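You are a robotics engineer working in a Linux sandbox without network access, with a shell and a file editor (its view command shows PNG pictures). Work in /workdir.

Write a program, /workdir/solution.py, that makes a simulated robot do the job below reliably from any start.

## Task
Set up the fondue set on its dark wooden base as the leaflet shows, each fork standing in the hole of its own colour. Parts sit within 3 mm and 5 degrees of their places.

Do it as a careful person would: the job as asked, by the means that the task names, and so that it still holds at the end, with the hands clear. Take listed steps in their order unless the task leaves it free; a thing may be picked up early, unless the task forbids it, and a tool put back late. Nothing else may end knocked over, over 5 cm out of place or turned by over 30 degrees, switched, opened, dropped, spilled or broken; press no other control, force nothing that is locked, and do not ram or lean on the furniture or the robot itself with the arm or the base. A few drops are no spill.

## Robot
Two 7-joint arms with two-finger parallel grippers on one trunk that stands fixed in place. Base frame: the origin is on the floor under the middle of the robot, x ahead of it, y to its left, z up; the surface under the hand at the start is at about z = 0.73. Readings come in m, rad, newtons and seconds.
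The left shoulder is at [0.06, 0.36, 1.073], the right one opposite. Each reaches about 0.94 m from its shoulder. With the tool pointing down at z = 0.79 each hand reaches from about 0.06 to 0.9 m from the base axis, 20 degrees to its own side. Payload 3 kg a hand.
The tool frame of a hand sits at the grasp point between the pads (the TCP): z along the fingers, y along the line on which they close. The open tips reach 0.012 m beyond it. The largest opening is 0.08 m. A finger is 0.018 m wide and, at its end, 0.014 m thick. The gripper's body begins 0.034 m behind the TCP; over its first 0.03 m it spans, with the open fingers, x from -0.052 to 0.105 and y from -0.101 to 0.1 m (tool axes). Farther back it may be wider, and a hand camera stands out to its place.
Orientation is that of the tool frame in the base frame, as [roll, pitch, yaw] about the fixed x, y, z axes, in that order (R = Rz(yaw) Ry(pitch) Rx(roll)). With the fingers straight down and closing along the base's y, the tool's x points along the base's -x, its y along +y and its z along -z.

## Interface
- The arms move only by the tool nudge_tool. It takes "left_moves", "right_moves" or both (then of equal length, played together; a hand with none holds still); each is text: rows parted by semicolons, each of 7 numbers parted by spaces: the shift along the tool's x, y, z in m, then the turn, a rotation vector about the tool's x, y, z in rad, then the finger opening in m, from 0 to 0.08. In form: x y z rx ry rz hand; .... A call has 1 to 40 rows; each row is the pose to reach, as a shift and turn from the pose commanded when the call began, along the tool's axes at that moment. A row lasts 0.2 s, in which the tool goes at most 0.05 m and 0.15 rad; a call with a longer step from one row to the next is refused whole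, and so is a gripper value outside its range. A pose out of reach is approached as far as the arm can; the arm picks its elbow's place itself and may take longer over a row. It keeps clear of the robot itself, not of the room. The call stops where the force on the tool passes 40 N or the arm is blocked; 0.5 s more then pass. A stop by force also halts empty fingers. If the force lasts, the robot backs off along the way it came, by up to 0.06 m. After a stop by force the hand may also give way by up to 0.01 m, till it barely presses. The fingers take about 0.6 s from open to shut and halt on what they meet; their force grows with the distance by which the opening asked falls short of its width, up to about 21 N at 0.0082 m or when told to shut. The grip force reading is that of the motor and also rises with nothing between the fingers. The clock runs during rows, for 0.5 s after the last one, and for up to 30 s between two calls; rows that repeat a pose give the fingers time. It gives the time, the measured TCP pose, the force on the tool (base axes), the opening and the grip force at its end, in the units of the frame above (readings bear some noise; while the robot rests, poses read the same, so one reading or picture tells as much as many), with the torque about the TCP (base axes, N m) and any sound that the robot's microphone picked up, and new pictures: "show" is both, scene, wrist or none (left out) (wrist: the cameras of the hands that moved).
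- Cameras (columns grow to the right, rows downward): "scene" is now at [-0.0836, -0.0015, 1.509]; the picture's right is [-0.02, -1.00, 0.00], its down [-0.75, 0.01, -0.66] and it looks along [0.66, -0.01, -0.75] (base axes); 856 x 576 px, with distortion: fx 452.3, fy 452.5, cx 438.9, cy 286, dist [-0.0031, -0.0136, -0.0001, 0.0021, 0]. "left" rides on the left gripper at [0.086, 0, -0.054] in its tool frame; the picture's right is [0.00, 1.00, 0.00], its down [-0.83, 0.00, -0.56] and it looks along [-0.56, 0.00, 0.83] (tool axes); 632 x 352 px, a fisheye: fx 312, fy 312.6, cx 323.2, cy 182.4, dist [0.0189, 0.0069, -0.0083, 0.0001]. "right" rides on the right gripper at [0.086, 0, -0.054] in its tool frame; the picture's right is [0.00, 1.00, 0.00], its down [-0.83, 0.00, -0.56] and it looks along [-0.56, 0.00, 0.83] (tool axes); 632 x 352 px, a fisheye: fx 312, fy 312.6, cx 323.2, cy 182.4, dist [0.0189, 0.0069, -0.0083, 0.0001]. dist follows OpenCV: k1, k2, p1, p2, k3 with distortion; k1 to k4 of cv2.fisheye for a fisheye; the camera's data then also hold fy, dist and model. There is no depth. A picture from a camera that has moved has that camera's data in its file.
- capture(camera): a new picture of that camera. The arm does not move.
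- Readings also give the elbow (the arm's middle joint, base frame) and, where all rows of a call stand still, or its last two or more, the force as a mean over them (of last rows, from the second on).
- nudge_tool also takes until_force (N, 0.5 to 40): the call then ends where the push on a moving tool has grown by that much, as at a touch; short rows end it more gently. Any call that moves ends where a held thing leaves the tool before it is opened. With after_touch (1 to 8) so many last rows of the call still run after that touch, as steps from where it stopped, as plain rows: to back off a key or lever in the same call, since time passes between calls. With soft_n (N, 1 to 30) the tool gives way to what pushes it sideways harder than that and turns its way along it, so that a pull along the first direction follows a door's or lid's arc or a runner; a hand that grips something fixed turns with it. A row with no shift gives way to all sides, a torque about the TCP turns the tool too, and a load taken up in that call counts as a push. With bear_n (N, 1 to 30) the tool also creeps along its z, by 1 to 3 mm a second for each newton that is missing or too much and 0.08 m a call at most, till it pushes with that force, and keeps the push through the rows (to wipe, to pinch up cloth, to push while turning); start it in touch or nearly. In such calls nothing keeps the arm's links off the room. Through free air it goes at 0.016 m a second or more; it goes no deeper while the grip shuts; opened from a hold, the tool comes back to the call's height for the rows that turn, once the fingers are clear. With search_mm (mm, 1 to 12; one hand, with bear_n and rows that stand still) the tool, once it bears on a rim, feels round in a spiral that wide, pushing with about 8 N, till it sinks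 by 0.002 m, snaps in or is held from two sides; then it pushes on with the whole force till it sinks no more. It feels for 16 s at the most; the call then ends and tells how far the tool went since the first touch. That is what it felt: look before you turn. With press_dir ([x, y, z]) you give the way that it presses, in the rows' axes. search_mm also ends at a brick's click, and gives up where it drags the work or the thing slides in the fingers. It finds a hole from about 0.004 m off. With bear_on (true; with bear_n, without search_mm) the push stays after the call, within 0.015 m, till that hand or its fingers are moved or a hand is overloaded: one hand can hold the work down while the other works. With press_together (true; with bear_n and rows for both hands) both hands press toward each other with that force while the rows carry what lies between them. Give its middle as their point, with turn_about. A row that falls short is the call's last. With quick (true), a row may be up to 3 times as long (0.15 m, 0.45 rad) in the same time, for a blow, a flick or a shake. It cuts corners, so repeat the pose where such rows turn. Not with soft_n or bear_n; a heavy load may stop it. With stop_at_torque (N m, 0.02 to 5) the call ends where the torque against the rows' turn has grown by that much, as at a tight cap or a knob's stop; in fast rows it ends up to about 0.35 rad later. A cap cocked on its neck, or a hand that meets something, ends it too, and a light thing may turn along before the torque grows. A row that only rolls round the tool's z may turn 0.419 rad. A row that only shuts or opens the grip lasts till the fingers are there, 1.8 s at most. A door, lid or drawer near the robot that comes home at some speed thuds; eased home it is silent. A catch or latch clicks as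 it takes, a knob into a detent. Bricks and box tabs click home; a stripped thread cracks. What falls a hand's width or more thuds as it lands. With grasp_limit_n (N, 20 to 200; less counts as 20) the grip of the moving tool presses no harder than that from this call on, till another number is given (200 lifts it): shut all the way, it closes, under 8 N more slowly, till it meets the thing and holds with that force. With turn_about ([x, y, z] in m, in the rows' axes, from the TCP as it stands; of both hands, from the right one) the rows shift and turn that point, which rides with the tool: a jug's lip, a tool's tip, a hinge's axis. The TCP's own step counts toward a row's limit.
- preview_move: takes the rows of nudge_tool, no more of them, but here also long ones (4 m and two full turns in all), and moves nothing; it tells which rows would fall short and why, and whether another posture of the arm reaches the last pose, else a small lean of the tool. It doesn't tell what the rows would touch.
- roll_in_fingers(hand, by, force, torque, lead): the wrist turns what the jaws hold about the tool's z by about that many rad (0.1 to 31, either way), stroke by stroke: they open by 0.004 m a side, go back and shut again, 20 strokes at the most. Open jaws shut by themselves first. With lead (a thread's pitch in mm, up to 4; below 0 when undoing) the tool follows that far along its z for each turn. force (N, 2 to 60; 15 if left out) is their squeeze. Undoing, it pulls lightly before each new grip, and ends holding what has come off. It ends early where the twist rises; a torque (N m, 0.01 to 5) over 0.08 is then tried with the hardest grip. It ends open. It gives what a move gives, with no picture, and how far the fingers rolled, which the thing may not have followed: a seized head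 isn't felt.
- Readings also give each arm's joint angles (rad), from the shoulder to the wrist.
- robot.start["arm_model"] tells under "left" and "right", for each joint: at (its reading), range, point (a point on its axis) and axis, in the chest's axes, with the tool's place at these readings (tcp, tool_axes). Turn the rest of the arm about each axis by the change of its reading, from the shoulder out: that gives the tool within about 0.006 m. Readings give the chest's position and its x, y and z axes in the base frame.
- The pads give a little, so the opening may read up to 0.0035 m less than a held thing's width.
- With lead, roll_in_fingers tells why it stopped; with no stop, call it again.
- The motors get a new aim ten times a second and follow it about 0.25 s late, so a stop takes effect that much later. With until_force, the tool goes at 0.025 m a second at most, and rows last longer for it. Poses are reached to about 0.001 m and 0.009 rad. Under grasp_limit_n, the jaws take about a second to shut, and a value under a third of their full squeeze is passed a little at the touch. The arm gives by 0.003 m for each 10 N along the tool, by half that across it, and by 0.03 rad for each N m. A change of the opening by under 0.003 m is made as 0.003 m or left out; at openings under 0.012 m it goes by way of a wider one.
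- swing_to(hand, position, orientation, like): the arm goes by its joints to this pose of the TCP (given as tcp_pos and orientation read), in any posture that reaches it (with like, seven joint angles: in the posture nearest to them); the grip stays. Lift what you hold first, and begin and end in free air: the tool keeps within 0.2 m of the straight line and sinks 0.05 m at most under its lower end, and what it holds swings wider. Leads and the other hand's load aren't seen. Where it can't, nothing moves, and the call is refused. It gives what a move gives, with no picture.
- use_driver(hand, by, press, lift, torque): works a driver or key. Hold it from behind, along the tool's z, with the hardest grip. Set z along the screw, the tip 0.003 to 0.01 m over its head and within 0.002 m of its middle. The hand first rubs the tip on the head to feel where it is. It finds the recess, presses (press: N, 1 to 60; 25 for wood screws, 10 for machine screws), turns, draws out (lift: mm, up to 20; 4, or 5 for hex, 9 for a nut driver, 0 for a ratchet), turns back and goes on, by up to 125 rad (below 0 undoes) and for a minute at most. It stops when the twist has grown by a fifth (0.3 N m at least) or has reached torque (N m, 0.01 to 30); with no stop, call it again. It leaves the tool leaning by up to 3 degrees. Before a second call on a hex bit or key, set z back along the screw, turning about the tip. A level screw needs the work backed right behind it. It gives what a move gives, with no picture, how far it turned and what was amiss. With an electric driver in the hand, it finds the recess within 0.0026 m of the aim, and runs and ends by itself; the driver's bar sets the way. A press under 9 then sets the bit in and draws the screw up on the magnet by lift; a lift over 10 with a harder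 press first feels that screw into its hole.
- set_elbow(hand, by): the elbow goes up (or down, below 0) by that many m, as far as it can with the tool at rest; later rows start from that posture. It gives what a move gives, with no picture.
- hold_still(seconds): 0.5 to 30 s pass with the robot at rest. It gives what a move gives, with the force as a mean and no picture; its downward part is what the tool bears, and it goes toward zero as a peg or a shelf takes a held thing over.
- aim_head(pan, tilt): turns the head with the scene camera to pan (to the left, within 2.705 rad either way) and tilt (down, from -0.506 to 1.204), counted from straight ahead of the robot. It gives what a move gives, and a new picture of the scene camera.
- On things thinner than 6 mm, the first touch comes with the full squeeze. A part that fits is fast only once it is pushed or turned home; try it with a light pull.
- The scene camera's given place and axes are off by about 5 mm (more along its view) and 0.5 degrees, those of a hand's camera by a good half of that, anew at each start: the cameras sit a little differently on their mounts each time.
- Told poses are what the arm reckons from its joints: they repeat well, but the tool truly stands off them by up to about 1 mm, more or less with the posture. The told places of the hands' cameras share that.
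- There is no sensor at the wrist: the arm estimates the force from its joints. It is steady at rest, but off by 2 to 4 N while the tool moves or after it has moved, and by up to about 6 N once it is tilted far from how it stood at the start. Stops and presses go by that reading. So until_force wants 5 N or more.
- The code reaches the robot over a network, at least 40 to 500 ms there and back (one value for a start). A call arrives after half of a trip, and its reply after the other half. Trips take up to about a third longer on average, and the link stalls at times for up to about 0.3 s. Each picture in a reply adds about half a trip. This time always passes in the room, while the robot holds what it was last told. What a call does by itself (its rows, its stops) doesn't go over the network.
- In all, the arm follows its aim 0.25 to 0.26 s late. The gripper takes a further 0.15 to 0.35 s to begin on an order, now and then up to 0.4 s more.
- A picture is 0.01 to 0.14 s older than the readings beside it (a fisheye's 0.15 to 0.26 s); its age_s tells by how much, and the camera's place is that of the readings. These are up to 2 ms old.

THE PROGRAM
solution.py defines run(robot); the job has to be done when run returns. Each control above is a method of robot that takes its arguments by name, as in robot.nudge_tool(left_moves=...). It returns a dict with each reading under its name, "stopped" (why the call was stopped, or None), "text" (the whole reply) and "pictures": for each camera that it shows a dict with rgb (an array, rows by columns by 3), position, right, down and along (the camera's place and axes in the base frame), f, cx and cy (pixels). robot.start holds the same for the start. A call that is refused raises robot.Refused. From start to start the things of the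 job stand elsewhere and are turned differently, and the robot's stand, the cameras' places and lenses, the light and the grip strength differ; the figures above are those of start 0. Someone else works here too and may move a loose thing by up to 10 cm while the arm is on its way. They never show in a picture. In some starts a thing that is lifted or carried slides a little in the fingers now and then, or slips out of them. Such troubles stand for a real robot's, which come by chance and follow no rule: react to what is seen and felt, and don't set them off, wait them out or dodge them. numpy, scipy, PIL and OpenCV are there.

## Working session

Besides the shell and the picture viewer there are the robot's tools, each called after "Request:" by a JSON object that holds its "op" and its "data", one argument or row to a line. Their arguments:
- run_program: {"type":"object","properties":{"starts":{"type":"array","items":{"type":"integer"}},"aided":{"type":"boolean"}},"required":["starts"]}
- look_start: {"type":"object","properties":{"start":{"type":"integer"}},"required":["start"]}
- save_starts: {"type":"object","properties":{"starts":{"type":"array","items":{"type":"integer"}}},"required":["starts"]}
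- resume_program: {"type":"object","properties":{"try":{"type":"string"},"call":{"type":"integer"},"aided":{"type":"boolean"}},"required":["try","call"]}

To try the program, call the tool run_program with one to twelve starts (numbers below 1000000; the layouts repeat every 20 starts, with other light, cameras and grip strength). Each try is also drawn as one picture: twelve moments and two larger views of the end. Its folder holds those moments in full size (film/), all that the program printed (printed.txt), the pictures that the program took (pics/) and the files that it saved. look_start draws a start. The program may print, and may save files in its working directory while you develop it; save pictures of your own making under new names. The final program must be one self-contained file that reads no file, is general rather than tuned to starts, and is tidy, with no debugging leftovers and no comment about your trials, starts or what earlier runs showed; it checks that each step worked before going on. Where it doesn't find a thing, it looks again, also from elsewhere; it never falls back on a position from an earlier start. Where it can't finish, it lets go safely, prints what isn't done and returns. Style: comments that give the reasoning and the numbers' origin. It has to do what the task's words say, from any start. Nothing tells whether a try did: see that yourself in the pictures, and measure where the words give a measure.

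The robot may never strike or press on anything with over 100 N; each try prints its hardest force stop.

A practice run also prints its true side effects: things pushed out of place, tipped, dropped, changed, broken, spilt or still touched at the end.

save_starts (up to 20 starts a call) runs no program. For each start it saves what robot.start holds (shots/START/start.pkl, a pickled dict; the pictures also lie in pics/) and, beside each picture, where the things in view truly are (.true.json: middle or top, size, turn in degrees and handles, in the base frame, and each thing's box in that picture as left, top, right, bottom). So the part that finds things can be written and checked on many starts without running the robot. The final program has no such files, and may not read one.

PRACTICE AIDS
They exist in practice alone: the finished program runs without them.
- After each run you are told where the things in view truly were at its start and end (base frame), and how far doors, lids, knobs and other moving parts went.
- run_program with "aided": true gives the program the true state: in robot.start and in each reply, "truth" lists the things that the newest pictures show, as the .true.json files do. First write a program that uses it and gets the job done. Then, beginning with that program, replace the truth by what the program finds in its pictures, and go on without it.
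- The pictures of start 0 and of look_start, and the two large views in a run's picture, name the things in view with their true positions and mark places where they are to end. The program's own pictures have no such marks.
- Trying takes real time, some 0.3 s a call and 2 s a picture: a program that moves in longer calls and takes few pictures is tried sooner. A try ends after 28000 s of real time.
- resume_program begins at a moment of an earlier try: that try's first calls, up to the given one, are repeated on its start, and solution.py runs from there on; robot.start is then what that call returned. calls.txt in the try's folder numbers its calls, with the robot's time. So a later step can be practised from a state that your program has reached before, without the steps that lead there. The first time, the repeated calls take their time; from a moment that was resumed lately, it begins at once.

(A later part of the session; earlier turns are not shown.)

View /workdir/runs/048_start1001/film.png

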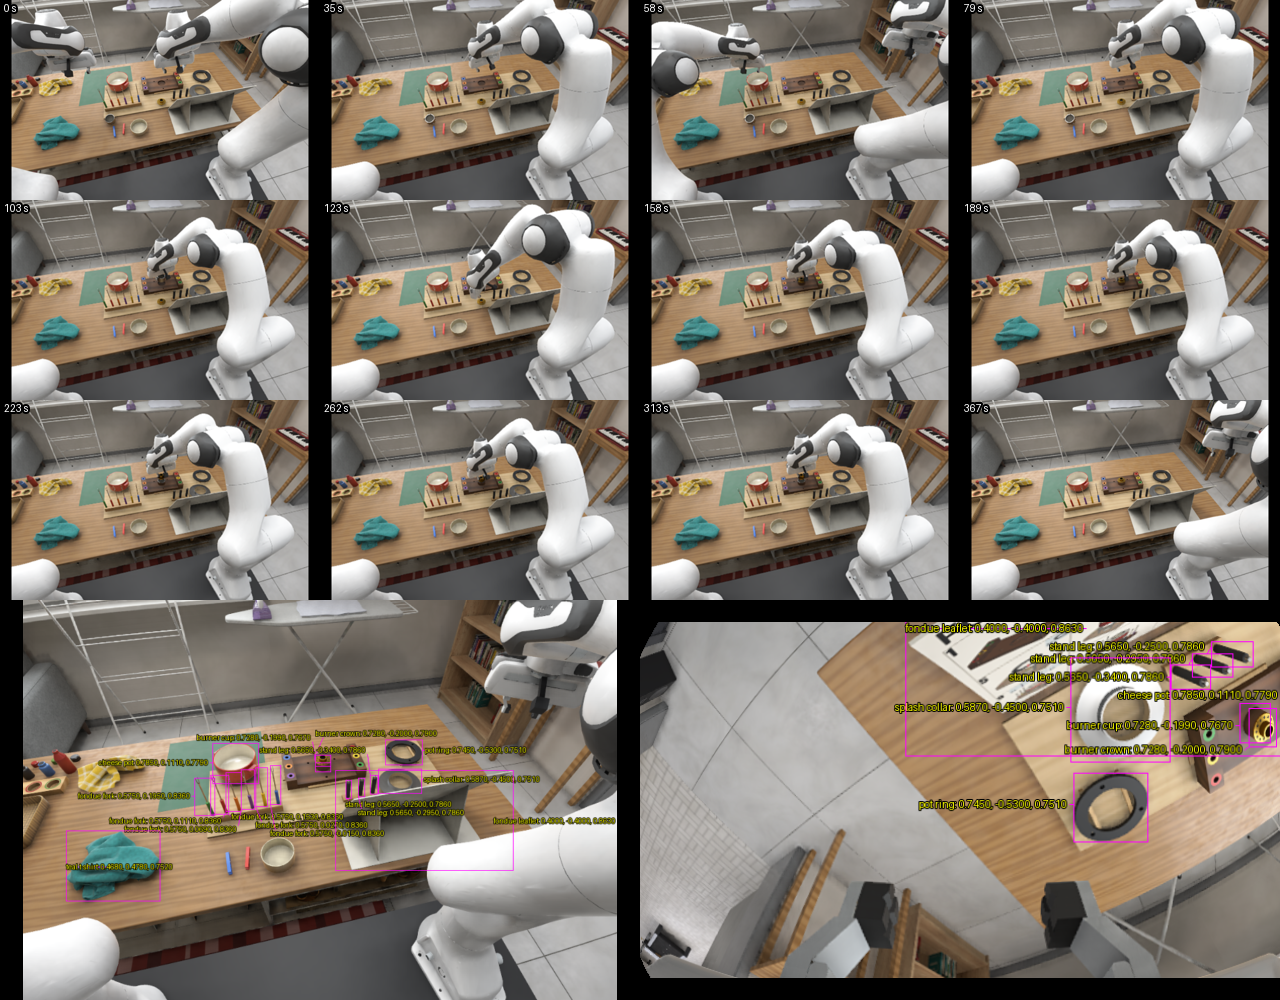

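```bash
cd /workdir; cat src/60_job.py
```

```text
# ---------------------------------------------------------------------------------------------
# The job
# ---------------------------------------------------------------------------------------------

PARK = np.array([0.42, 0.62, 1.12])     # beside the head camera's picture, and over everything
PARK_JOINTS = [-0.6, -0.4, 0.0, 2.3, 0.0, 1.0, 0.0]     # facing there, with no roll in the arm
HEAD_AIMS = ((0.0, 0.85), (0.45, 0.85), (-0.45, 0.85), (0.0, 0.6), (0.0, 1.1))      # pan, tilt
# Spots on and round the board, a little closer together than a hand camera sees from 0.3 m.
LOOKOUTS = grid((0.5, 0.25), (0.25, 0.25), (0, 1)).reshape(-1, 3) + (0, 0.1, 0)
ATTEMPTS = 8
LEAST_SCORE = 0.15              # a grip with less of the ample room is worth moving forks for
# How a part may hang off its last known pose, about the TCP, with y along the line on which the
# pads close and z along the part: gripped as it was seen, gripped after a mishap, or after
# sliding down and swinging.
IN_FINGERS = (0.0025, 0.001, 0.0, 0.025, 0.05, 0.03)
ASKEW = (0.005, 0.001, 0.0, 0.025, 0.08, 0.03)
SLID = (0.002, 0.001, 0.003, 0.025, 0.08, 0.03)
SLIDE_ROOM = 0.03               # about the pads' length: the most that a part can slide and stay


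class Job:
    def __init__(self, robot):
        self.robot = robot
        self.arms = [Arm(robot, side) for side in ("left", "right")]
        self.table = None
        self.head_error, self.head_cast = Pose(), np.ones(3)
        self.base_seen_by = None
        self.steps = []

    # Getting about

    def park(self, arm):
        side = -arm.mirror
        goal = Pose(PARK * (1, side, 1), tool_turn(0.6 * side))
        if np.linalg.norm(arm.pose.p - goal.p) > 0.03:
            # Until the table has been seen, all is taken as full up to the parking height.
            heights = self.table.heights() if self.table else HeightMap(PARK[2] - 0.03)
            # The arm's limits are reckoned with a margin, which this way out may use up.
            arm.run(plan_route(arm, heights, goal, least_ease=-np.inf))
            arm.straighten(PARK_JOINTS)

    def other(self, arm):
        return self.arms[arm is self.arms[0]]

    def travel(self, arm, goal, part=None):
        """Takes a hand, with the part that it holds, to `goal` and gives its view there."""
        self.park(self.other(arm))
        if arm.twisted and not part:
            self.park(arm)
        arm.raise_elbow()
        # The part is given room to slide down on the way.
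        load = part and part.in_hand(part.skin) - (SLIDE_ROOM - AMPLE_UNDER_WAY[1]) * arm.pose.R[2]
        return arm.follow(plan_route(arm, self.table.heights(), goal, load))

    # Looking

    def head_view(self, aim=None):
        for arm in self.arms:
            self.park(arm)
        if aim:
            self.robot.aim_head(pan=aim[0], tilt=aim[1])
            self.robot.hold_still(seconds=0.5)
        view = View(self.robot.capture(camera="scene")["pictures"]["scene"], self.head_cast)
        view.pose = view.pose @ self.head_error
        return view

    def hand_view(self, place, distance, arms=None, slant=0.6, facing=0 * Z):
        """A hand camera's view of a place in the base's frame; an upright hand's slant is 0.6."""
        heights, place = self.table.heights(), self.table.base(place)
        return self.travel(*plan_viewpoint(arms or self.arms, heights, place, distance, slant, facing))

    def survey(self):
        """Finds the base and all parts, turning the head if the base doesn't show."""
        for arm in self.arms:
            arm.calibrate()
            self.park(arm)
            arm.calibrate()
        for aim in (None, *HEAD_AIMS):
            view = self.head_view(aim)
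            fit = find_base(view)
            if fit.support > 0.52 and self.take_stock(view, fit.pose):
                return
        raise Trouble("the base was not found")

    def take_stock(self, view, base):
        """Notes what the head camera shows; tells whether a close look confirms the base."""
        self.head_cast = self.head_cast * view.balance(base(BARE_BOARD), BOARD_COLOUR)
        table = self.table = Table(base, find_leaflet(view, base))
        # The racks are fixed to the board. Each rod is looked at before it is taken.
        table.parts = [Leg(Pose(slot)) for slot in LEG_SLOTS] + [Fork(Pose(slot)) for slot in FORK_SLOTS]
        for kind in (Crown, Ring, Collar, Pot, Cup):
            table.parts.append(kind())
            table.find(view, table.parts[-1])
        table.note_clutter(view)
        close = self.hand_view(BLOCK_TOP * Z, 0.25).behind(table.screens(FIXTURES))
        fit = search([close], base_marks, Guess(base, BASE_FROM_AFAR))
        if fit.support > 0.5:
            self.head_error = view.pose.inv() @ fit.pose @ base.inv() @ view.pose
            table.base = fit.pose
        return fit.support > 0.5

    def check_board(self):
        """The board lies loose, so a push of some 15 N drags it, with all that is on it."""
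        table, view = self.table, self.head_view()
        fit, bar = find_base(view), rate(view, base_outline, table.base).support + 0.15
        moved = np.linalg.norm(fit.pose(FORK_HOLES) - table.base(FORK_HOLES), axis=1).max()
        if moved > 0.006 and fit.support > max(bar, 0.4):
            table.leaflet, table.base = fit.pose.inv() @ table.base @ table.leaflet, fit.pose
            table.note_clutter(view)
            self.refit_base(self.hand_view(BLOCK_TOP * Z, 0.3), BASE_FROM_AFAR)

    def refit_base(self, view, sigma=BASE_FROM_NEAR, marks=base_marks):
        """Sets the base where this view shows it. What is then measured against it in the same
        view is free of the errors of that arm and camera."""
        table = self.table
        guess = Guess(upright(table.base.p, table.base.yaw), sigma)
        fit = search([view.behind(table.screens(FIXTURES))], marks, guess)
        if fit.support > 0.5 and fit.in_view > 0.08:
            table.base, self.base_seen_by = fit.pose, view.arm

    def inspect(self, view, part, anywhere=True):
        """Measures a part in a close view, where it should be or else anywhere; tells whether
        it is there."""
        table = self.table
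        if part.seat and part.is_near(part.seat):
            self.refit_base(view)
        fit = table.measure(view, part, part.pose)
        # A round part that was dropped can match fairly at a wrong tilt, so all others are tried.
        sure = table.note(part, fit) and (fit.support > 0.7 or not (part.circles and part.dropped_at))
        return table.find(view, part) if anywhere and not sure else not part.lost

    def confirm(self, part):
        """Takes a close look at a part seen from afar, where one thing can pass for another. One
        picture tells a thin thing's distance poorly, so a lying rod is seen from two sides."""
        def look(arms, other_sight):
            across = unit(np.cross((base @ part.pose).axis, other_sight)) * part.lies
            return self.hand_view(part.pose(spot), 0.25, arms, facing=across)

        base, spot = self.table.base, part.barrel_middle if part.lies else part.middle
        part.lost = True                        # so the hand keeps well above it
        # The nearer arm has the more room to get round it.
        nearer = min(self.arms, key=lambda arm: np.linalg.norm(base(part.pose(spot)) - arm.shoulder))
        for _ in range(3):
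            first = look([nearer] if part.lies else self.arms, Z)
            if not (self.inspect(first, part) and part.lies):
                break
            second = look([first.arm], base(part.pose(spot)) - first.pose.p)
            if self.table.locate(part, first, second):
                break
        return not part.lost

    def seek(self, part):
        """Looks for a lost part where it was last, from the head, and then all round there,
        straight down so as to see into the gaps between things."""
        last = part.pose(part.middle) if part.pose else np.mean(BOARD, 0)
        spots = sorted(LOOKOUTS, key=lambda spot: np.linalg.norm(spot - last))
        looks = [partial(self.hand_view, last, 0.3), self.head_view]
        looks += [partial(self.hand_view, spot, 0.3, slant=0) for spot in (last, *spots)]
        decoys = []
        for look in looks:
            with suppress(Trouble):
                if self.table.find(look(), part, decoys):
                    decoys.append(self.table.base(part.pose(part.middle)))
                    if self.confirm(part):
                        return
        part.tries += ATTEMPTS // 2
        raise Trouble(f"the {part.name} was not found")

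    def review(self, parts):
        """Measures again parts that were in their seats, in as few views as will show them. One
        that is covered even in its own view is taken to be still there."""
        def is_seen(part):
            sight = rate(view.behind(table.screens(part)), part.outline, table.base @ part.pose)
            return sight.in_view > 0.3 and self.inspect(view, part, anywhere=False)

        table = self.table
        while parts:
            view = self.hand_view(parts[0].pose(parts[0].middle), 0.3)
            parts = [part for part in parts if not is_seen(part) and part is not parts[0]]

    def assign_forks(self):
        """Gives each fork the hole whose paint is nearest to its handle's hue."""
        table, forks = self.table, self.table.of(Fork)
        view = self.hand_view(FORK_SLOTS.mean(0) + 0.06 * Z, 0.3)
        for fork in forks:
            for distance in (None, 0.2, 0.25):
                if distance:
                    view = self.hand_view(fork.pose(0.06 * Z), distance)
                fit = table.measure(view, fork, fork.pose)
                colour = fit and fork.colour_in(view.behind(table.screens(fork)), fit.pose)
                if table.note(fork, None if colour is None else fit):
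                    fork.tint = tint_of(colour)
                    break
        view = self.hand_view(BLOCK_TOP * Z, 0.25)
        self.refit_base(view)
        paints = []
        for hole in FORK_HOLES:
            ring = ring_points(0.0095, BLOCK_TOP, 24, hole)
            colours = view.behind(table.screens()).colours(table.base(ring))
            if len(colours) < 8:
                colours = self.hand_view(hole, 0.2).colours(table.base(ring))
            paints.append(tint_of(np.median(colours, 0)))
        hues = unit([np.zeros(3) if fork.lost else fork.tint for fork in forks])
        for fork, hole in zip(forks, linear_sum_assignment(hues @ unit(paints).T, maximize=True)[1]):
            fork.seat = Pose(FORK_HOLES[hole] - fork.sink * Z)
            if fork.lost:                       # it will be sought by the colour that is left over
                fork.tint = paints[hole]

    # Handling

    def plan_onward(self, sources, heights):
        """The transfer of a part toward its seat by one of these sets of grips. A rod may be stood
        in another socket on the way, for another grip to take it on; best in a rack or near its seat."""
        table, part = self.table, sources[0].part
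        stages = sorted(table.vacant(part),
                        key=lambda pose: abs(pose.p[0] - part.seat.p[0]) - at_racks(pose))
        return plan_transfer(sources, self.arms, heights, table.base @ part.aim,
                             [table.base @ pose for pose in stages])

    def plan(self, part, without=(), over=None):
        """How to take a part from where it is: as if the parts `without` were not there, or with
        the arm that is `over` it."""
        heights, pose = self.table.heights(part, *without), self.table.base @ part.pose
        arms, at_hand = [over] if over else self.arms, bool(over)
        plans = [self.plan_onward([Grips(arm, heights, part, reading, part.askew, at_hand=at_hand)
                                   for arm in arms for reading in part.readings(pose)], heights)]
        if part.lies:
            plans.append(plan_handing(arms, heights, part, pose, at_hand))
            # Where it lies too awkwardly to be handed over, it is first laid in the open.
            if max(plan.score for plan in plans) < LEAST_SCORE:
                places = [place for arm in self.arms for place in self.table.open_places(arm, part)
                          if plan_handing(self.arms, heights, part, place).score > 2 * LEAST_SCORE]
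                if places:
                    plans.append(plan_sideways(heights, part, [pose], dict.fromkeys(arms, places),
                                               False, at_hand, SKEWS))
        return max(plans, key=lambda plan: plan.merit)

    def stand(self, part, place):
        """Takes a part to a place other than its seat, where thrice the tolerance will do."""
        seat, tries = part.seat, part.tries
        part.seat, part.tries, part.allowed = place, 0, 3.0
        try:
            self.assemble([part])
            part.tries = tries
        finally:
            part.seat, part.allowed = seat, AIMED_MISFIT

    def make_room(self, part):
        """Where the tall forks keep the hand from a loose part, stands the nearest ones elsewhere
        for a while. Tells whether it did."""
        table = self.table
        if isinstance(part, Rod) and not part.fallen:
            return False
        forks = sorted((fork for fork in table.of(Fork) if not fork.fallen and not fork.lost),
                       key=lambda fork: np.linalg.norm(fork.pose.p - part.pose.p))[:3]
        count = next((n for n in range(1, len(forks) + 1) if self.plan(part, forks[:n]).score > 0.3), 0)
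        for fork in forks[:count]:
            # Not in its own hole, as that step comes later; and far from the part, yet near by.
            sockets = [pose for pose in table.vacant(fork) if np.linalg.norm(pose.p - part.pose.p) > 0.2
                       and all(np.linalg.norm(pose.p - own.seat.p) > 0.01 for own in (fork, part))]
            if not sockets:
                return False
            part.displaced.append((fork, Pose(fork.socket_at(fork.pose).p)))
            self.stand(fork, max(sockets, key=lambda pose: np.linalg.norm(pose.p - part.pose.p)
                                 - 0.9 * np.linalg.norm(pose.p - fork.pose.p)))
        return count > 0

    def draw_out(self, rod):
        """Draws a lying rod toward where it can be gripped; tells whether it did. The rod slides
        under the fingers about as easily as on the wood, so it may follow only half of the way."""
        base = self.table.base
        drag = rod.lies and rod.drags < 4 and plan_drag(
            self.arms, self.table.heights(rod), rod, base @ rod.pose)
        if not drag:
            return False
        arm, tool, shift = drag
        rod.drags, rod.located = rod.drags + 1, False
        arm.set_opening(0.0)
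        self.travel(arm, tool.shifted(STAND_OFF * Z))
        try:
            touched = arm.glide(tool.shifted(-0.006 * Z), 0.003, until_force=6)
            if touched and arm.pose.p[2] < tool.p[2] + 0.005:
< truncated lines 285-411 >
...              raise Trouble(f"the other hand has no grip on the {rod.name}")
            # From straight above, the camera would see it end on.
            plan.way_in = [plan.tool.shifted(STAND_OFF * pose.axis), plan.tool]
            if looks > 1 and taker.is_near(plan.way_in[0]):
                break
            taker.set_opening(plan.opening)
            heights.add(np.concatenate([surface, pose(rod.surface)]))
            view = taker.follow(plan_route(taker, heights, plan.way_in[0]))
            fit = fit_rod(view.behind(hand), rod, pose, HELD_UP)
            pose = fit.pose if fit.support > 0.45 else pose
        try:
            self.grasp(plan)
            giver.set_opening(rod.opening)
        finally:
            # One of the two hands has it now; the other opens and draws back along its fingers.
            empty = taker if giver.holds(rod) else giver
            empty.set_opening(rod.opening)
            empty.glide(empty.pose.shifted(-STAND_OFF * empty.pose.axis), 0.01)
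        plan.source = plan.target               # there is no way back from here
        return plan

    def see_held(self, arm, view, part, doubt=0.0):
        """Notes where a held part truly hangs. The last pose stands unless another fits better by
        `doubt`; if the picture doesn't tell, every move toward a seat stops at a touch anyway."""
        if not arm.holds(part):
            raise Trouble(f"the {part.name} slipped out")
        # Each search starts from the grip itself, so that the errors of the looks don't add up.
        pose = arm.pose @ part.gripped
        across = unit(np.cross(arm.pose.R[:, 1], pose.axis))
        frame = Pose(arm.pose.p, np.column_stack([across, np.cross(pose.axis, across), pose.axis]))
        # It can slide till its top is at the finger tips. That is believed only where it fits
        # clearly better, as the camera looks along that way.
        can_tell = part.top_shows and part.gripped.axis[2] < -0.5
        most = (part.height - part.gripped.inv().p[2] + 0.008) * can_tell
        guesses = [(Guess(spun(pose, turn), ASKEW if part.askew else IN_FINGERS, frame), 0.0)
                   for turn in part.spins]
        guesses += [(Guess(pose.shifted(-slide * Z), SLID, frame), 0.08)
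                    for slide in np.arange(0, most, 0.007)]
        last = rate(view, part.outline, arm.pose @ part.in_hand)
        bar = last.merit + doubt
        for guess, handicap in guesses:
            fit = search([view], part.outline, guess)
            # A pose in which it hides most of its own edges fits too easily.
            if fit.merit - handicap > bar and fit.count > last.count / 2 and part.shows(view, fit):
                part.in_hand, bar = arm.pose.inv() @ fit.pose, fit.merit - handicap

    def line_up(self, arm, part, target):
        """Lowers a held part to 4 mm over its place, steering by pictures that show both. Gives
        the tool pose that takes out the last bit of error."""
        for step in range(5):
            view = arm.view()
            # Close over a hole, its rim can pass for the part's lower end, which has an eighth of
            # a fork's outline; a slide or a swing puts twice as much of it out of place.
            close = self.gap(arm, part, target) < part.sink + SLIDE_ROOM / 2
            self.see_held(arm, view, part, doubt=0.15 * close)
            pose = arm.pose @ part.in_hand
            marks = all_marks if at_racks(target) else base_marks
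            self.refit_base(view.behind([(pose, part)]), marks=marks)
            wanted = (self.table.base @ target).shifted((part.sink + (0.004 if step else 0.009)) * Z)
            if not part.period:
                wanted.R = swing(pose.axis, wanted.axis) @ pose.R
            # The wrist sticks and then jumps by 0.01 rad, so turns under that only add noise.
            square = np.linalg.norm(rotvec(wanted.R.T @ pose.R)) < (0.01 if step < 2 else 0.02)
            if square:
                wanted.R = pose.R
            miss = (wanted.p - pose.p) * (1, 1, 0)
            if np.linalg.norm(miss) < 0.0015:
                wanted.p -= 0.3 * miss          # small shifts come out a third too long
            goal = wanted @ part.in_hand.inv()
            if step == 4 or step > 1 and square and np.linalg.norm(miss) < 0.0006:
                return goal
            # Always arriving from above keeps the joints' play on the same side.
            rows = straight([arm.pose, goal.shifted(0.003 * Z), goal], 0.003)
            if arm.run(rows + [goal] * 2, show=True, until_force=8):
                self.back_off(arm, part, target)
        return arm.pose

    def gap(self, arm, part, target):
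        """How far a held part is over a pose in the base's frame."""
        return (arm.pose @ part.in_hand).p[2] - self.table.base(target.p)[2]

    def back_off(self, arm, part, target):
        """After a touch on the rim, which tells how much lower the part hangs than it seemed to."""
        level = self.table.base(target.p)[2] + part.sink
        part.gripped, part.in_hand = (pose.shifted((level - arm.pose(pose.p)[2]) * arm.pose.R[2])
                                      for pose in (part.gripped, part.in_hand))
        arm.glide(arm.pose.shifted(SLIDE_ROOM * Z), 0.006, show=True)

    def lower(self, arm, part, target, hover, offset):
        """Lowers a held part from this far beside `hover` till it bears; tells whether it went in.
        Once its end is 8 mm in, the hand comes over the hole, which sets a swung rod upright."""
        way = [arm.pose] + [hover.shifted(share * offset - depth * Z) for share, depth in (
            (1, 0.0015), (1, 0.012), (0, 0.016), (0, part.sink + 0.012))]
        if not arm.run(straight(way, 0.0015), until_force=6):
            arm.glide(hover.shifted(0.01 * Z), 0.005)
            raise Trouble(f"nothing is there to bear the {part.name}")
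        # From 3 mm down it is past the chamfer and only rubs, which a firmer push overcomes.
        if part.sink / 2 < self.gap(arm, part, target) < part.sink - 0.003:
            arm.glide(arm.pose.shifted(-(part.sink + 0.004) * Z), 0.0015, until_force=14)
        return self.gap(arm, part, target) < part.sink / 2

    def insert(self, arm, part, target):
        """Carries a part to a pose in the base's frame and sets it in there."""
        over = (self.table.base @ target).shifted((part.sink + SLIDE_ROOM) * Z)
        self.travel(arm, over @ part.in_hand.inv(), part)
        # What the camera can't tell well is a swing away from it, of up to 2 degrees. So a part that
        # stays on the rim is tried along the line of sight, in steps that the chamfers will bridge,
        # and then to either side. Offsets are complex: along that line, and across it.
        steps = np.arange(0.0018, 0.003 + 0.035 * part.grip_height, 0.002)
        sideways = 0.0018 * np.exp(1j * np.radians([60, 240, 120, 300]))
        probes = [0, *np.outer(steps, (1, -1)).flat, *sideways]
        for tries in (1, len(probes)):
            hover = self.line_up(arm, part, target)
            sight = unit(hover.R @ (part.in_hand.p - CAMERA_MOUNT.p) * (1, 1, 0))
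            for probe in probes[:tries]:
                offset = probe.real * sight + probe.imag * np.cross(Z, sight)
                if probe:
                    raised = Pose((*arm.pose.p[:2], hover.p[2]), arm.pose.R)
                    arm.run(straight([arm.pose, raised, hover.shifted(offset)], 0.003))
                if self.lower(arm, part, target, hover, offset):
                    arm.glide(arm.pose.shifted(0.001 * Z))      # eases the push before letting go
                    # One that is held askew is set right by the next grip.
                    part.pose = spun(target, part.feel_turn(arm.width))
                    return
            self.back_off(arm, part, target)
        raise Trouble(f"the {part.name} does not go in")

    def put(self, plan, pose):
        """Takes a held part to a pose in the base's frame; a rod held from the side stays over it."""
        arm, part = plan.arm, plan.part
        if plan.sideways:
            self.travel(arm, self.table.base @ pose.shifted(0.02 * Z) @ part.in_hand.inv(), part)
        else:
            self.insert(arm, part, part.socket_at(pose) or pose)

    def let_go(self, arm, part, places):
        """Opens, draws back and looks where the part is: at that one of these places that it was
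        over, or else under the hand. What still hangs in the fingers is first lowered till it
        bears."""
        base = self.table.base
        try:
            if arm.holds(part) and part.pose is None:
                arm.glide(arm.pose.shifted((base.p[2] - arm.pose.p[2]) * Z), 0.003, until_force=6)
        finally:
            if part.pose is None:
                pose, part.askew = base.inv() @ arm.pose @ part.in_hand, True
                under = [place for place in places if np.linalg.norm((place.p - pose.p)[:2]) < 0.02]
                part.pose = under[0] if under else upright(pose.p * (1, 1, 0), pose.yaw)
                part.dropped_at = part.pose
            part.lost = True
            arm.set_opening(arm.opening or max(part.opening, arm.width + 0.004))
            arm.glide(arm.pose.shifted(STAND_OFF * Z), 0.01, show=True)
        self.inspect(arm.view(), part)

    def carry(self, part):
        """One try at taking a part to its seat; a part that won't go there is put back."""
        plan = self.approach(part)
        if part.misfit < part.allowed:
            return
        if part.fallen and part.dropped_at:
            for twin in self.table.of(type(part)):
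                twin.jostled |= np.linalg.norm(twin.pose.p - part.dropped_at.p) < part.height
            part.jostled = False
        base = self.table.base
        places = [base.inv() @ plan.source]
        try:
            with self.trying(plan):
                self.grasp(plan)
            self.lift(plan)
            if plan.to_hand_over:
                plan = self.hand_over(plan)
                self.lift(plan)
            places.append(base.inv() @ plan.target)
            self.put(plan, places[-1])
        except Trouble:
            if part.pose is None and plan.arm.holds(part):
                self.put(plan, base.inv() @ plan.source)
            raise
        finally:
            self.let_go(plan.arm, part, places)
        if plan.sideways:
            self.check_board()

    def square_up(self, fork):
        """A falling fork can turn another in its hole by more than a picture tells. Pads that shut
        on the flat of the head turn it square again, where there is room for that grip."""
        fork.askew = True
        if self.plan(fork).score < 2 * LEAST_SCORE:
            fork.askew = False
            return
        fork.pose = fork.seat
        plan = self.approach(fork)
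        try:
            self.grasp(plan)
            fork.pose = spun(self.table.base.inv() @ plan.source, fork.feel_turn(plan.arm.width))
        finally:
            self.let_go(plan.arm, fork, [fork.seat])

    # The leaflet's steps

    def lay_out_steps(self):
        """Gives each part its seat, and lists them in the leaflet's order."""
        table = self.table
        (cup,), (crown,), (ring,), (pot,), (collar,) = map(table.of, (Cup, Crown, Ring, Pot, Collar))
        legs = table.of(Leg)
        for part, z in ((cup, 0.0097), (crown, 0.0395), (ring, 0.0894), (pot, 0.0930), (collar, 0.1645)):
            part.seat = Pose(z * Z)
        for leg, hole in zip(legs, LEG_HOLES[::-1]):
            leg.seat = Pose(hole - leg.sink * Z)
        crown.rests_on, ring.rests_on, pot.rests_on, collar.rests_on = [cup], legs, [ring], [pot]
        self.assign_forks()
        # Block by block; in each the far hole first, as a nearer fork would hide it from the hand.
        forks = sorted(table.of(Fork),
                       key=lambda fork: (fork.seat.p[0], -table.base(fork.seat.p * Y)[0]))
        self.steps = [cup, crown, *legs, ring, pot, collar, *forks]
        for part in self.steps:
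            part.home = part.home or part.pose

    def take_care(self, part):
        """A mishap may have moved the board, what the part rests on, or one of its kind. A part
        that has come down at its seat hides what is under it, but shows that it is there."""
        self.check_board()
        if not part.rests_on:
            self.review([twin for twin in self.table.of(type(part))
                         if twin is not part and twin.misfit < twin.allowed])
            return
        if part.lost:
            self.seek(part)
        if not part.is_near(part.seat):
            self.review(part.rests_on)

    def assemble(self, steps):
        """Works on the first of these parts that is not in its seat until there is none."""
        while True:
            left = [part for part in steps if part.misfit > part.allowed]
            if not left:
                return
            # A dropped rod may be leaning on others of its kind, so it comes before them.
            part = max(left, key=lambda twin: twin.name == left[0].name and bool(twin.dropped_at))
            if part.tries >= ATTEMPTS:
                raise Trouble(f"the {part.name} did not get to its place")
            part.tries += 1
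            try:
                self.carry(part)
            except Trouble as trouble:
                print(f"{part.name}: {trouble}")
                with suppress(Trouble):
                    self.take_care(part)
            # A third of the tolerance is kept in hand, until a part has passed or had three tries.
            if part.misfit < part.allowed or part.tries >= 3:
                part.allowed = max(part.allowed, 1.0)
            while part.displaced and part.misfit < part.allowed:
                self.stand(*part.displaced.pop())

    def prepare(self):
        """Finds everything, and where it belongs."""
        self.survey()
        loose = [part for part in self.table.parts if not isinstance(part, Rod)]
        for part in loose:
            if not part.lost:
                self.confirm(part)
        for part in loose:
            if part.lost:
                self.seek(part)
        self.lay_out_steps()

    def work(self):
        self.assemble(self.steps)
        for fork in self.table.of(Fork):
            if fork.jostled:
                with suppress(Trouble):
                    self.square_up(fork)
        # A last look at what stands in the open, and at putting right what has moved since.
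        self.review(self.table.of((Collar, Fork)))
        self.assemble(self.steps)


def run(robot):
    job = Job(robot)
    try:
        job.prepare()
        job.work()
    except Trouble as trouble:
        left = [part.name for part in job.steps if part.misfit > 1] or ["all parts"]
        print(f"Not done: {trouble}. Not in place: {', '.join(left)}.")
    for arm in job.arms:
        try:
            job.park(arm)
        except Trouble as trouble:
            print(f"The {arm.side} arm did not get clear: {trouble}")
```

```bash
cd /workdir; sed -n 1,330p src/30_kit.py
```

```text
# ---------------------------------------------------------------------------------------------
# The kit. Sizes were measured in close views and by touch. Each part's frame has its origin in
# the middle of its underside and z along its axis; the base's x runs along its length.
# ---------------------------------------------------------------------------------------------

DECK, BLOCK_TOP, BOARD_THICKNESS = 0.020, 0.045, 0.009
FORK_HOLES = np.array([[x, y, BLOCK_TOP] for x in (-0.127, 0.127) for y in (0.05, 0.0, -0.05)])
LEG_HOLES = np.array([0.059 * heading(a) + DECK * Z for a in np.radians([90, 210, 330])])
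PAINT_RADIUS, FORK_HOLE_RADIUS, LEG_HOLE_RADIUS = 0.013, 0.006, 0.0041
# Against the wood, brass has less blue for its green, the red enamel less green for its red, and
# paper more blue for its red.
GOLD_INSIDE, RED_INSIDE, PALE_INSIDE = unit([[0, -0.6, 1], [-0.5, 1, 0.3], [0.4, 0, -1]])
FINE = 0.002                    # spacing of the points that fill the height map

# The base lies in a nest of battens on the parts board, which also bears the racks and rails.
BOARD = ((-0.42, -0.093, -BOARD_THICKNESS), (0.42, 0.217, 0.0))
BLOCKS = (((-0.145, -0.075, 0), (-0.109, 0.075, BLOCK_TOP)),
          ((0.109, -0.075, 0), (0.145, 0.075, BLOCK_TOP)))
FORK_RACK = ((0.167, 0.139, 0), (0.413, 0.165, 0.030))
LEG_RACK = ((-0.158, 0.149, 0), (-0.032, 0.175, 0.011))
BATTENS = (((-0.073, -0.085, 0), (0.073, 0.085, 0.006)), ((-0.155, -0.038, 0), (0.155, 0.038, 0.006)))
RAILS = (((-0.369, -0.088, 0), (-0.361, 0.052, 0.008)), ((-0.299, -0.088, 0), (-0.291, 0.052, 0.008)))
FIXTURES = Solid(boxes=[BOARD, ((-0.145, -0.075, 0), (0.145, 0.075, DECK)), *BLOCKS, *BATTENS, *RAILS,
                        FORK_RACK, LEG_RACK])
FIXTURE_SURFACE = FIXTURES.points(FINE)
BARE_BOARD, BOARD_COLOUR = np.linspace((-0.2, 0.11, 0), (0.41, 0.11, 0), 60), (1.0, 0.86, 0.67)
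FORK_SLOTS = np.array([[0.1853 + 0.042 * i, 0.1521, 0.0] for i in range(6)])
LEG_SLOTS = np.array([[-0.05 - 0.045 * i, 0.1626, 0.003] for i in range(3)])

BASE_MARKS = Edges.join(
    [circle(PAINT_RADIUS, BLOCK_TOP, BRIGHT_INSIDE, 24, hole) for hole in FORK_HOLES]
    + [circle(FORK_HOLE_RADIUS, BLOCK_TOP, DARK_INSIDE, 16, hole) for hole in FORK_HOLES]
    + [circle(LEG_HOLE_RADIUS, DECK, DARK_INSIDE, 16, hole) for hole in LEG_HOLES])
RACK_MARKS = Edges.join(
    [circle(0.0056, FORK_RACK[1][2], DARK_INSIDE, 16, slot) for slot in FORK_SLOTS]
    + [circle(LEG_HOLE_RADIUS, LEG_RACK[1][2], DARK_INSIDE, 16, slot) for slot in LEG_SLOTS])


def base_marks(eye):
    """The paint rings and holes, which give the base's pose finely from close by."""
    return BASE_MARKS


def all_marks(eye):
    """With the racks' holes as well, for work at the racks."""
    return Edges.join([BASE_MARKS, RACK_MARKS])


def at_racks(pose):
    return pose.p[1] > FORK_RACK[0][1]


def base_outline(eye):
    """What shows of the base and its board from afar; it tells their two ends apart."""
    return Edges.join([BASE_MARKS, box_outline(*BOARD, eye, ANY, 0.02)]
                      + [box_outline(*block, eye, DARK_INSIDE, 0.01) for block in BLOCKS])


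# The leaflet is a sheet that leans back on two ribs and a foot plate; y points to its reader.
LEAFLET_HALF, LEAFLET_DEPTH, LEAFLET_HEIGHT, LEAFLET_RIDGE = 0.21, 0.0965, 0.268, -0.0575


def leaflet_span(z):
    """The y of the leaflet's back and of its face at a height."""
    return [np.interp(z, (0, LEAFLET_HEIGHT), ends)
            for ends in ((-LEAFLET_DEPTH, LEAFLET_RIDGE - 0.004), (LEAFLET_DEPTH, LEAFLET_RIDGE))]


LEAFLET = Solid(boxes=[
    np.column_stack([(-LEAFLET_HALF, LEAFLET_HALF), leaflet_span(z), (z, z + LEAFLET_HEIGHT / 20)])
    for z in np.arange(20) * LEAFLET_HEIGHT / 20])
LEAFLET_SURFACE = LEAFLET.points(FINE)


def leaflet_outline(eye):
    """The sheet's top and sides, and its foot (from the front) or the plate's (from behind)."""
    top, front, back = (np.array([0, y, z]) for y, z in (
        (LEAFLET_RIDGE, LEAFLET_HEIGHT), (LEAFLET_DEPTH, 0), (-LEAFLET_DEPTH, 0.002)))
    side, from_behind = LEAFLET_HALF * X, eye[1] < 0
    foot = back if from_behind else front
    pieces = [line(top - side, top + side, Z, PALE_INSIDE, 24),
              line(foot - side, foot + side, -Z, PALE_INSIDE, 24)]
    for end in (side, -side):
        pieces.append(line(top + end, front + end, end, PALE_INSIDE, 20))
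        pieces.append(line(back + end, front + end, end, PALE_INSIDE, 20 * from_behind))
    return Edges.join(pieces)


GREY = (0.57, 1.5)              # blue over red of a colourless thing, even if it mirrors the wood
AIMED_MISFIT = 0.67             # a third of the job's tolerance is kept in hand for errors of sight
UPSET = 0.12                    # three times the tilt that a socket allows a rod


class Part(Solid):
    """One part of the set: its shape, its look and how it is held. Its seat and its likeliest
    pose are in the base's frame; it has no pose while it is held or before it is first found."""

    shape = ()                  # tubes, and boxes if any
    circles = ()                # (radius, height) of those that show from afar; a rod has none
    patch = ()                  # (radius, height) of circles on which its colour is read
    blueness = (0.0, np.inf)    # the range of its blue as a share of its red
    stands_at = 0.0             # how far over the board it is laid out
    period = 0.0                # the turn after which it looks and fits the same; 0 if round
    grip_radius = 0.0           # where the TCP stands: 0 on the axis, else astride a wall
    grip_height = 0.0
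    widths = ()                 # the least and the most that the fingers read when they hold it
    opening = FULL_OPENING
    leans = (-45, 45)           # the hand's least and greatest lean on it, in degrees
    over_flange = False         # whether the finger tips stand just above a part of it
    sink = 0.0                  # how far it goes into what holds it
    sockets = ()                # for a rod, the places where it can stand
    spins = (0.0,)              # the turns that it may make as the pads shut on it
    top_shows = True            # whether a picture tells how high it is between the pads

    def __init__(self, pose=None):
        super().__init__(*self.shape)
        self.name = type(self).__name__.lower()
        self.surface, self.skin = self.points(FINE), self.points(0.008)
        self.height, self.radius = self.surface[:, 2].max(), self.tubes[:, 1].max()
        self.middle = self.height / 2 * Z
        self.patch_points = np.concatenate([ring_points(r, z, 24) for r, z in self.patch])
        self.pose, self.lost = pose, pose is None
        self.fallen = False                     # whether it is a rod that is in no socket
        self.located = False                    # whether such a rod has been seen from two sides
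        self.missed_at = []                     # where it was last upright, before a search for it
        self.dropped_at = None                  # where it left the fingers, until it is taken again
        self.askew = False                      # whether a mishap may have turned it unseen
        self.jostled = False                    # whether one of its kind has fallen over near it
        self.failed_grips = []                  # tool poses that could not be reached or shut on it
        self.gripped = self.in_hand = None      # its pose in the tool frame: at first, and now
        self.home, self.seat = pose, None       # where it was laid out, and where it belongs
        self.rests_on = []
        self.displaced = []                     # the forks moved out of its way, with their places
        self.tries, self.drags, self.allowed = 0, 0, AIMED_MISFIT

    # Its look

    def edges(self, eye):
        """The edges of its body, for a camera at `eye`."""
        raise NotImplementedError

    def marks(self, eye):
        """Further edges, which tell how a round body is turned."""
        return []

    def unhidden(self, pieces, eye):
        edges = Edges.join(pieces)
        return edges.only(~self.hides(edges.points, eye))

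    def outline(self, eye):
        return self.unhidden(self.edges(eye) + self.marks(eye), eye)

    def marks_found(self, view, pose):
        """How many points of its marks lie on edges of the picture, and how many are in sight."""
        edges, normals, _ = edges_in_sight(view, lambda eye: self.unhidden(self.marks(eye), eye), pose)
        pixels = view.project(pose(edges.points))
        found, weight = match_edges(view, pixels, normals, edges.contrast, 2)
        return np.sum(weight * (np.abs(np.sum((found - pixels) * normals, 1)) < 1.6)), len(weight)

    def colour_in(self, view, pose):
        colours = view.colours(pose(self.patch_points))
        return np.median(colours, 0) + 1 if len(colours) else None

    def shows(self, view, fit):
        """Whether a fit is one of this part: by its edges and, unless it is held or fits well
        where it is expected, by its colour."""
        held = self.pose is None and not self.lost
        expected = not self.lost or self.sockets and fit.pose.tilt < UPSET
        if fit.support <= 0.45 or fit.in_view <= 0.25:
            return False
        return bool(held or expected and fit.support > 0.72
                    or self.has_colour(self.colour_in(view, fit.pose), fit))

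    def has_colour(self, colour, fit):
        return colour is None or self.blueness[0] < colour[2] / colour[0] < self.blueness[1]

    def socket_at(self, pose):
        """The pose, nearest to this one, in which it stands in a socket; None if it is in none."""
        return next((upright(socket, pose.yaw) for socket in self.sockets
                     if pose.tilt < UPSET and np.linalg.norm(socket - pose.p) < 0.01), None)

    @property
    def lies(self):
        return self.fallen and self.pose.tilt > UPSET

    @property
    def haunts(self):
        """Where it may be, for all that is known, while it has not been seen well."""
        if self.lost:
            return [self.pose, *self.missed_at]
        return self.missed_at if self.lies and not self.located else []

    # Its grips

    def grips(self):
        """Tool poses in the part's frame; turned about the part's axis they give all others."""
        grips = []
        for lean in np.radians(np.arange(self.leans[0], self.leans[1] + 1, 7.5)):
            rise = (tip_depth(lean) - TIP_LENGTH) * self.over_flange
            grips += [Pose((0, y, self.grip_height + rise), tool_turn(0, lean))
                      for y in {self.grip_radius, -self.grip_radius}]
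        return grips

    def can_grip(self, p, R, askew):
        return np.ones(p.shape[:-1], bool)

    def readings(self, pose):
        """The poses that look the same as this one, yet call for other grips."""
        return [pose]

    def feel_turn(self, width):
        """How far it is turned from what was thought, by the width at which it is held."""
        return 0.0

    # Its seat

    def is_near(self, pose):
        return np.linalg.norm(self.pose(self.middle) - pose(self.middle)) < 0.02

    @property
    def aim(self):
        """The seat, moved most of the way to where the parts under it were seen to stand."""
        offsets = [below.pose.p - below.seat.p for below in self.rests_on if below.misfit < 2]
        return self.seat.shifted(0.7 * np.mean(offsets, 0) * (1, 1, 0)) if offsets else self.seat

    @property
    def misfit(self):
        """How far from its seat it was last seen, as a share of the job's 3 mm and 5 degrees."""
        if self.lost or self.pose is None or self.seat is None:
            return np.inf
        off = self.seat.inv() @ self.pose
        turn = wrap(off.yaw, self.period) if self.period else 0
        return max(np.linalg.norm(off(self.middle) - self.middle) / 0.003,
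                   np.hypot(off.tilt, turn) / np.radians(5))


class Cup(Part):
    shape = ([(0.025, 0.028, 0.0, 0.036), (0.0, 0.025, 0.0, 0.003)],)
    circles = ((0.025, 0.036), (0.028, 0.036))
    patch, blueness = ((0.008, 0.0355), (0.016, 0.0355)), GREY
    grip_height, widths, opening, sink = 0.027, (0.052, 0.059), 0.076, 0.0105

    def edges(self, eye):
        # The polished wall mirrors the wood around it; only the bright lip stands out.
        return [circle(0.025, 0.0356, DARK_INSIDE, 64), circle(0.028, 0.0349, BRIGHT_INSIDE, 64)]


class Crown(Part):
    shape = ([(0.0, 0.024, 0.0, 0.006), (0.0, 0.029, 0.006, 0.010), (0.0105, 0.0145, 0.010, 0.024)],)
    circles = ((0.029, 0.009), (0.0105, 0.024))
    patch, blueness = ((0.017, 0.010), (0.026, 0.010)), (0.0, 0.72)
    period = np.pi / 6
    grip_height, widths, opening, sink = 0.0245, (0.025, 0.032), 0.052, 0.006
    leans, over_flange = (-30, 30), True
    spins = np.radians(np.arange(-15, 15, 5))
    DOTS = Edges.join([circle(0.0025, 0.010, DARK_INSIDE, 8, 0.022 * heading(a))
                       for a in np.radians(np.arange(0, 360, 30))])

    def edges(self, eye):
        return [rim(0.0288, 0.009, 1, 1, eye, GOLD_INSIDE), rim(0.0288, 0.0067, 1, -1, eye, GOLD_INSIDE),
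                circle(0.01075, 0.0235, DARK_INSIDE, 32)]

    def marks(self, eye):
        return [self.DOTS]


class Ring(Part):
    shape = ([(0.047, 0.071, 0.0, 0.009)],)
    circles = ((0.071, 0.006), (0.047, 0.006))
    patch, blueness = ((0.052, 0.009), (0.066, 0.009)), GREY
    stands_at = 0.008
    period = 2 * np.pi / 3
    grip_radius, grip_height, widths, opening, sink = 0.059, 0.009, (0.021, 0.028), 0.044, 0.0095
    leans = (-22.5, 22.5)
    HOLES = Edges.join([circle(0.0045, 0.009, ANY, 20, hole) for hole in LEG_HOLES])

    def edges(self, eye):
        return [rim(r, z, wall, face, eye, DARK_INSIDE, count=72)
                for r, wall in ((0.071, 1), (0.047, -1))
                for z, face in ((0.0086, 1), (0.0005, -1))]

    def marks(self, eye):
        return [self.HOLES]

    def can_grip(self, p, R, askew):
        """Between the holes, so that the pins come up clear of the fingers."""
        return np.linalg.norm(p[..., None, :2] - LEG_HOLES[:, :2], axis=-1).min(-1) > 0.02


class Pot(Part):
    shape = ([(0.0712, 0.0745, 0.024, 0.079), (0.0, 0.069, 0.013, 0.024), (0.0, 0.046, 0.0, 0.013)],
             [((-0.019, 0.070, 0.058), (0.019, 0.091, 0.0652)),
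              ((-0.019, -0.091, 0.058), (0.019, -0.070, 0.0652))])
    circles = ((0.071, 0.079), (0.0745, 0.079))
    patch, blueness = ((0.04, 0.079), (0.06, 0.079)), GREY
    period = np.pi
    grip_radius, grip_height, widths, opening, sink = 0.073, 0.066, (0.0008, 0.0075), 0.030, 0.0065
    leans = (-22.5, 22.5)

    def edges(self, eye):
        return [circle(0.071, 0.0778, -RED_INSIDE, 120),
                fillet(0.0744, 0.0795, 1, 0.0024, eye, count=120),
                flanks(0.0744, 0.025, 0.070, eye, count=16),
                fillet(0.0744, 0.009, -1, 0.015, eye, count=120)]

    def marks(self, eye):
        # The boxes above are the handles' cores; their skins lie 1 mm further out, rounded.
        handles = Edges.join([box_outline(low - 0.001, high + 0.001, eye, ANY, 0.0015, 0.0042)
                              for low, high in self.boxes])
        return [handles.only(np.abs(handles.points[:, 1]) > 0.078)]

    def can_grip(self, p, R, askew):
        """Beside a handle, and with the camera on that side, so that it sees the handle."""
        beside = np.abs(p[..., 0])
        return (beside > 0.034) & (beside < 0.064) & (R[..., 0, 0] * p[..., 0] < 0)


class Collar(Part):
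    shape = ([(0.040, 0.070, 0.0, 0.005), (0.040, 0.076, 0.005, 0.008), (0.040, 0.043, 0.008, 0.024)],)
    circles = ((0.076, 0.007), (0.040, 0.024))
    patch, blueness = ((0.055, 0.008), (0.069, 0.008)), GREY
    grip_radius, grip_height, widths, opening, sink = 0.0415, 0.0225, (0.0008, 0.0075), 0.026, 0.0065
    leans, over_flange = (-22.5, 22.5), True

    def edges(self, eye):
        return [rim(0.076, 0.008, 1, 1, eye, count=96), rim(0.076, 0.006, 1, -1, eye, count=96),
                rim(0.043, 0.0235, 1, 1, eye, crease=ANY), circle(0.0399, 0.0235)]
```

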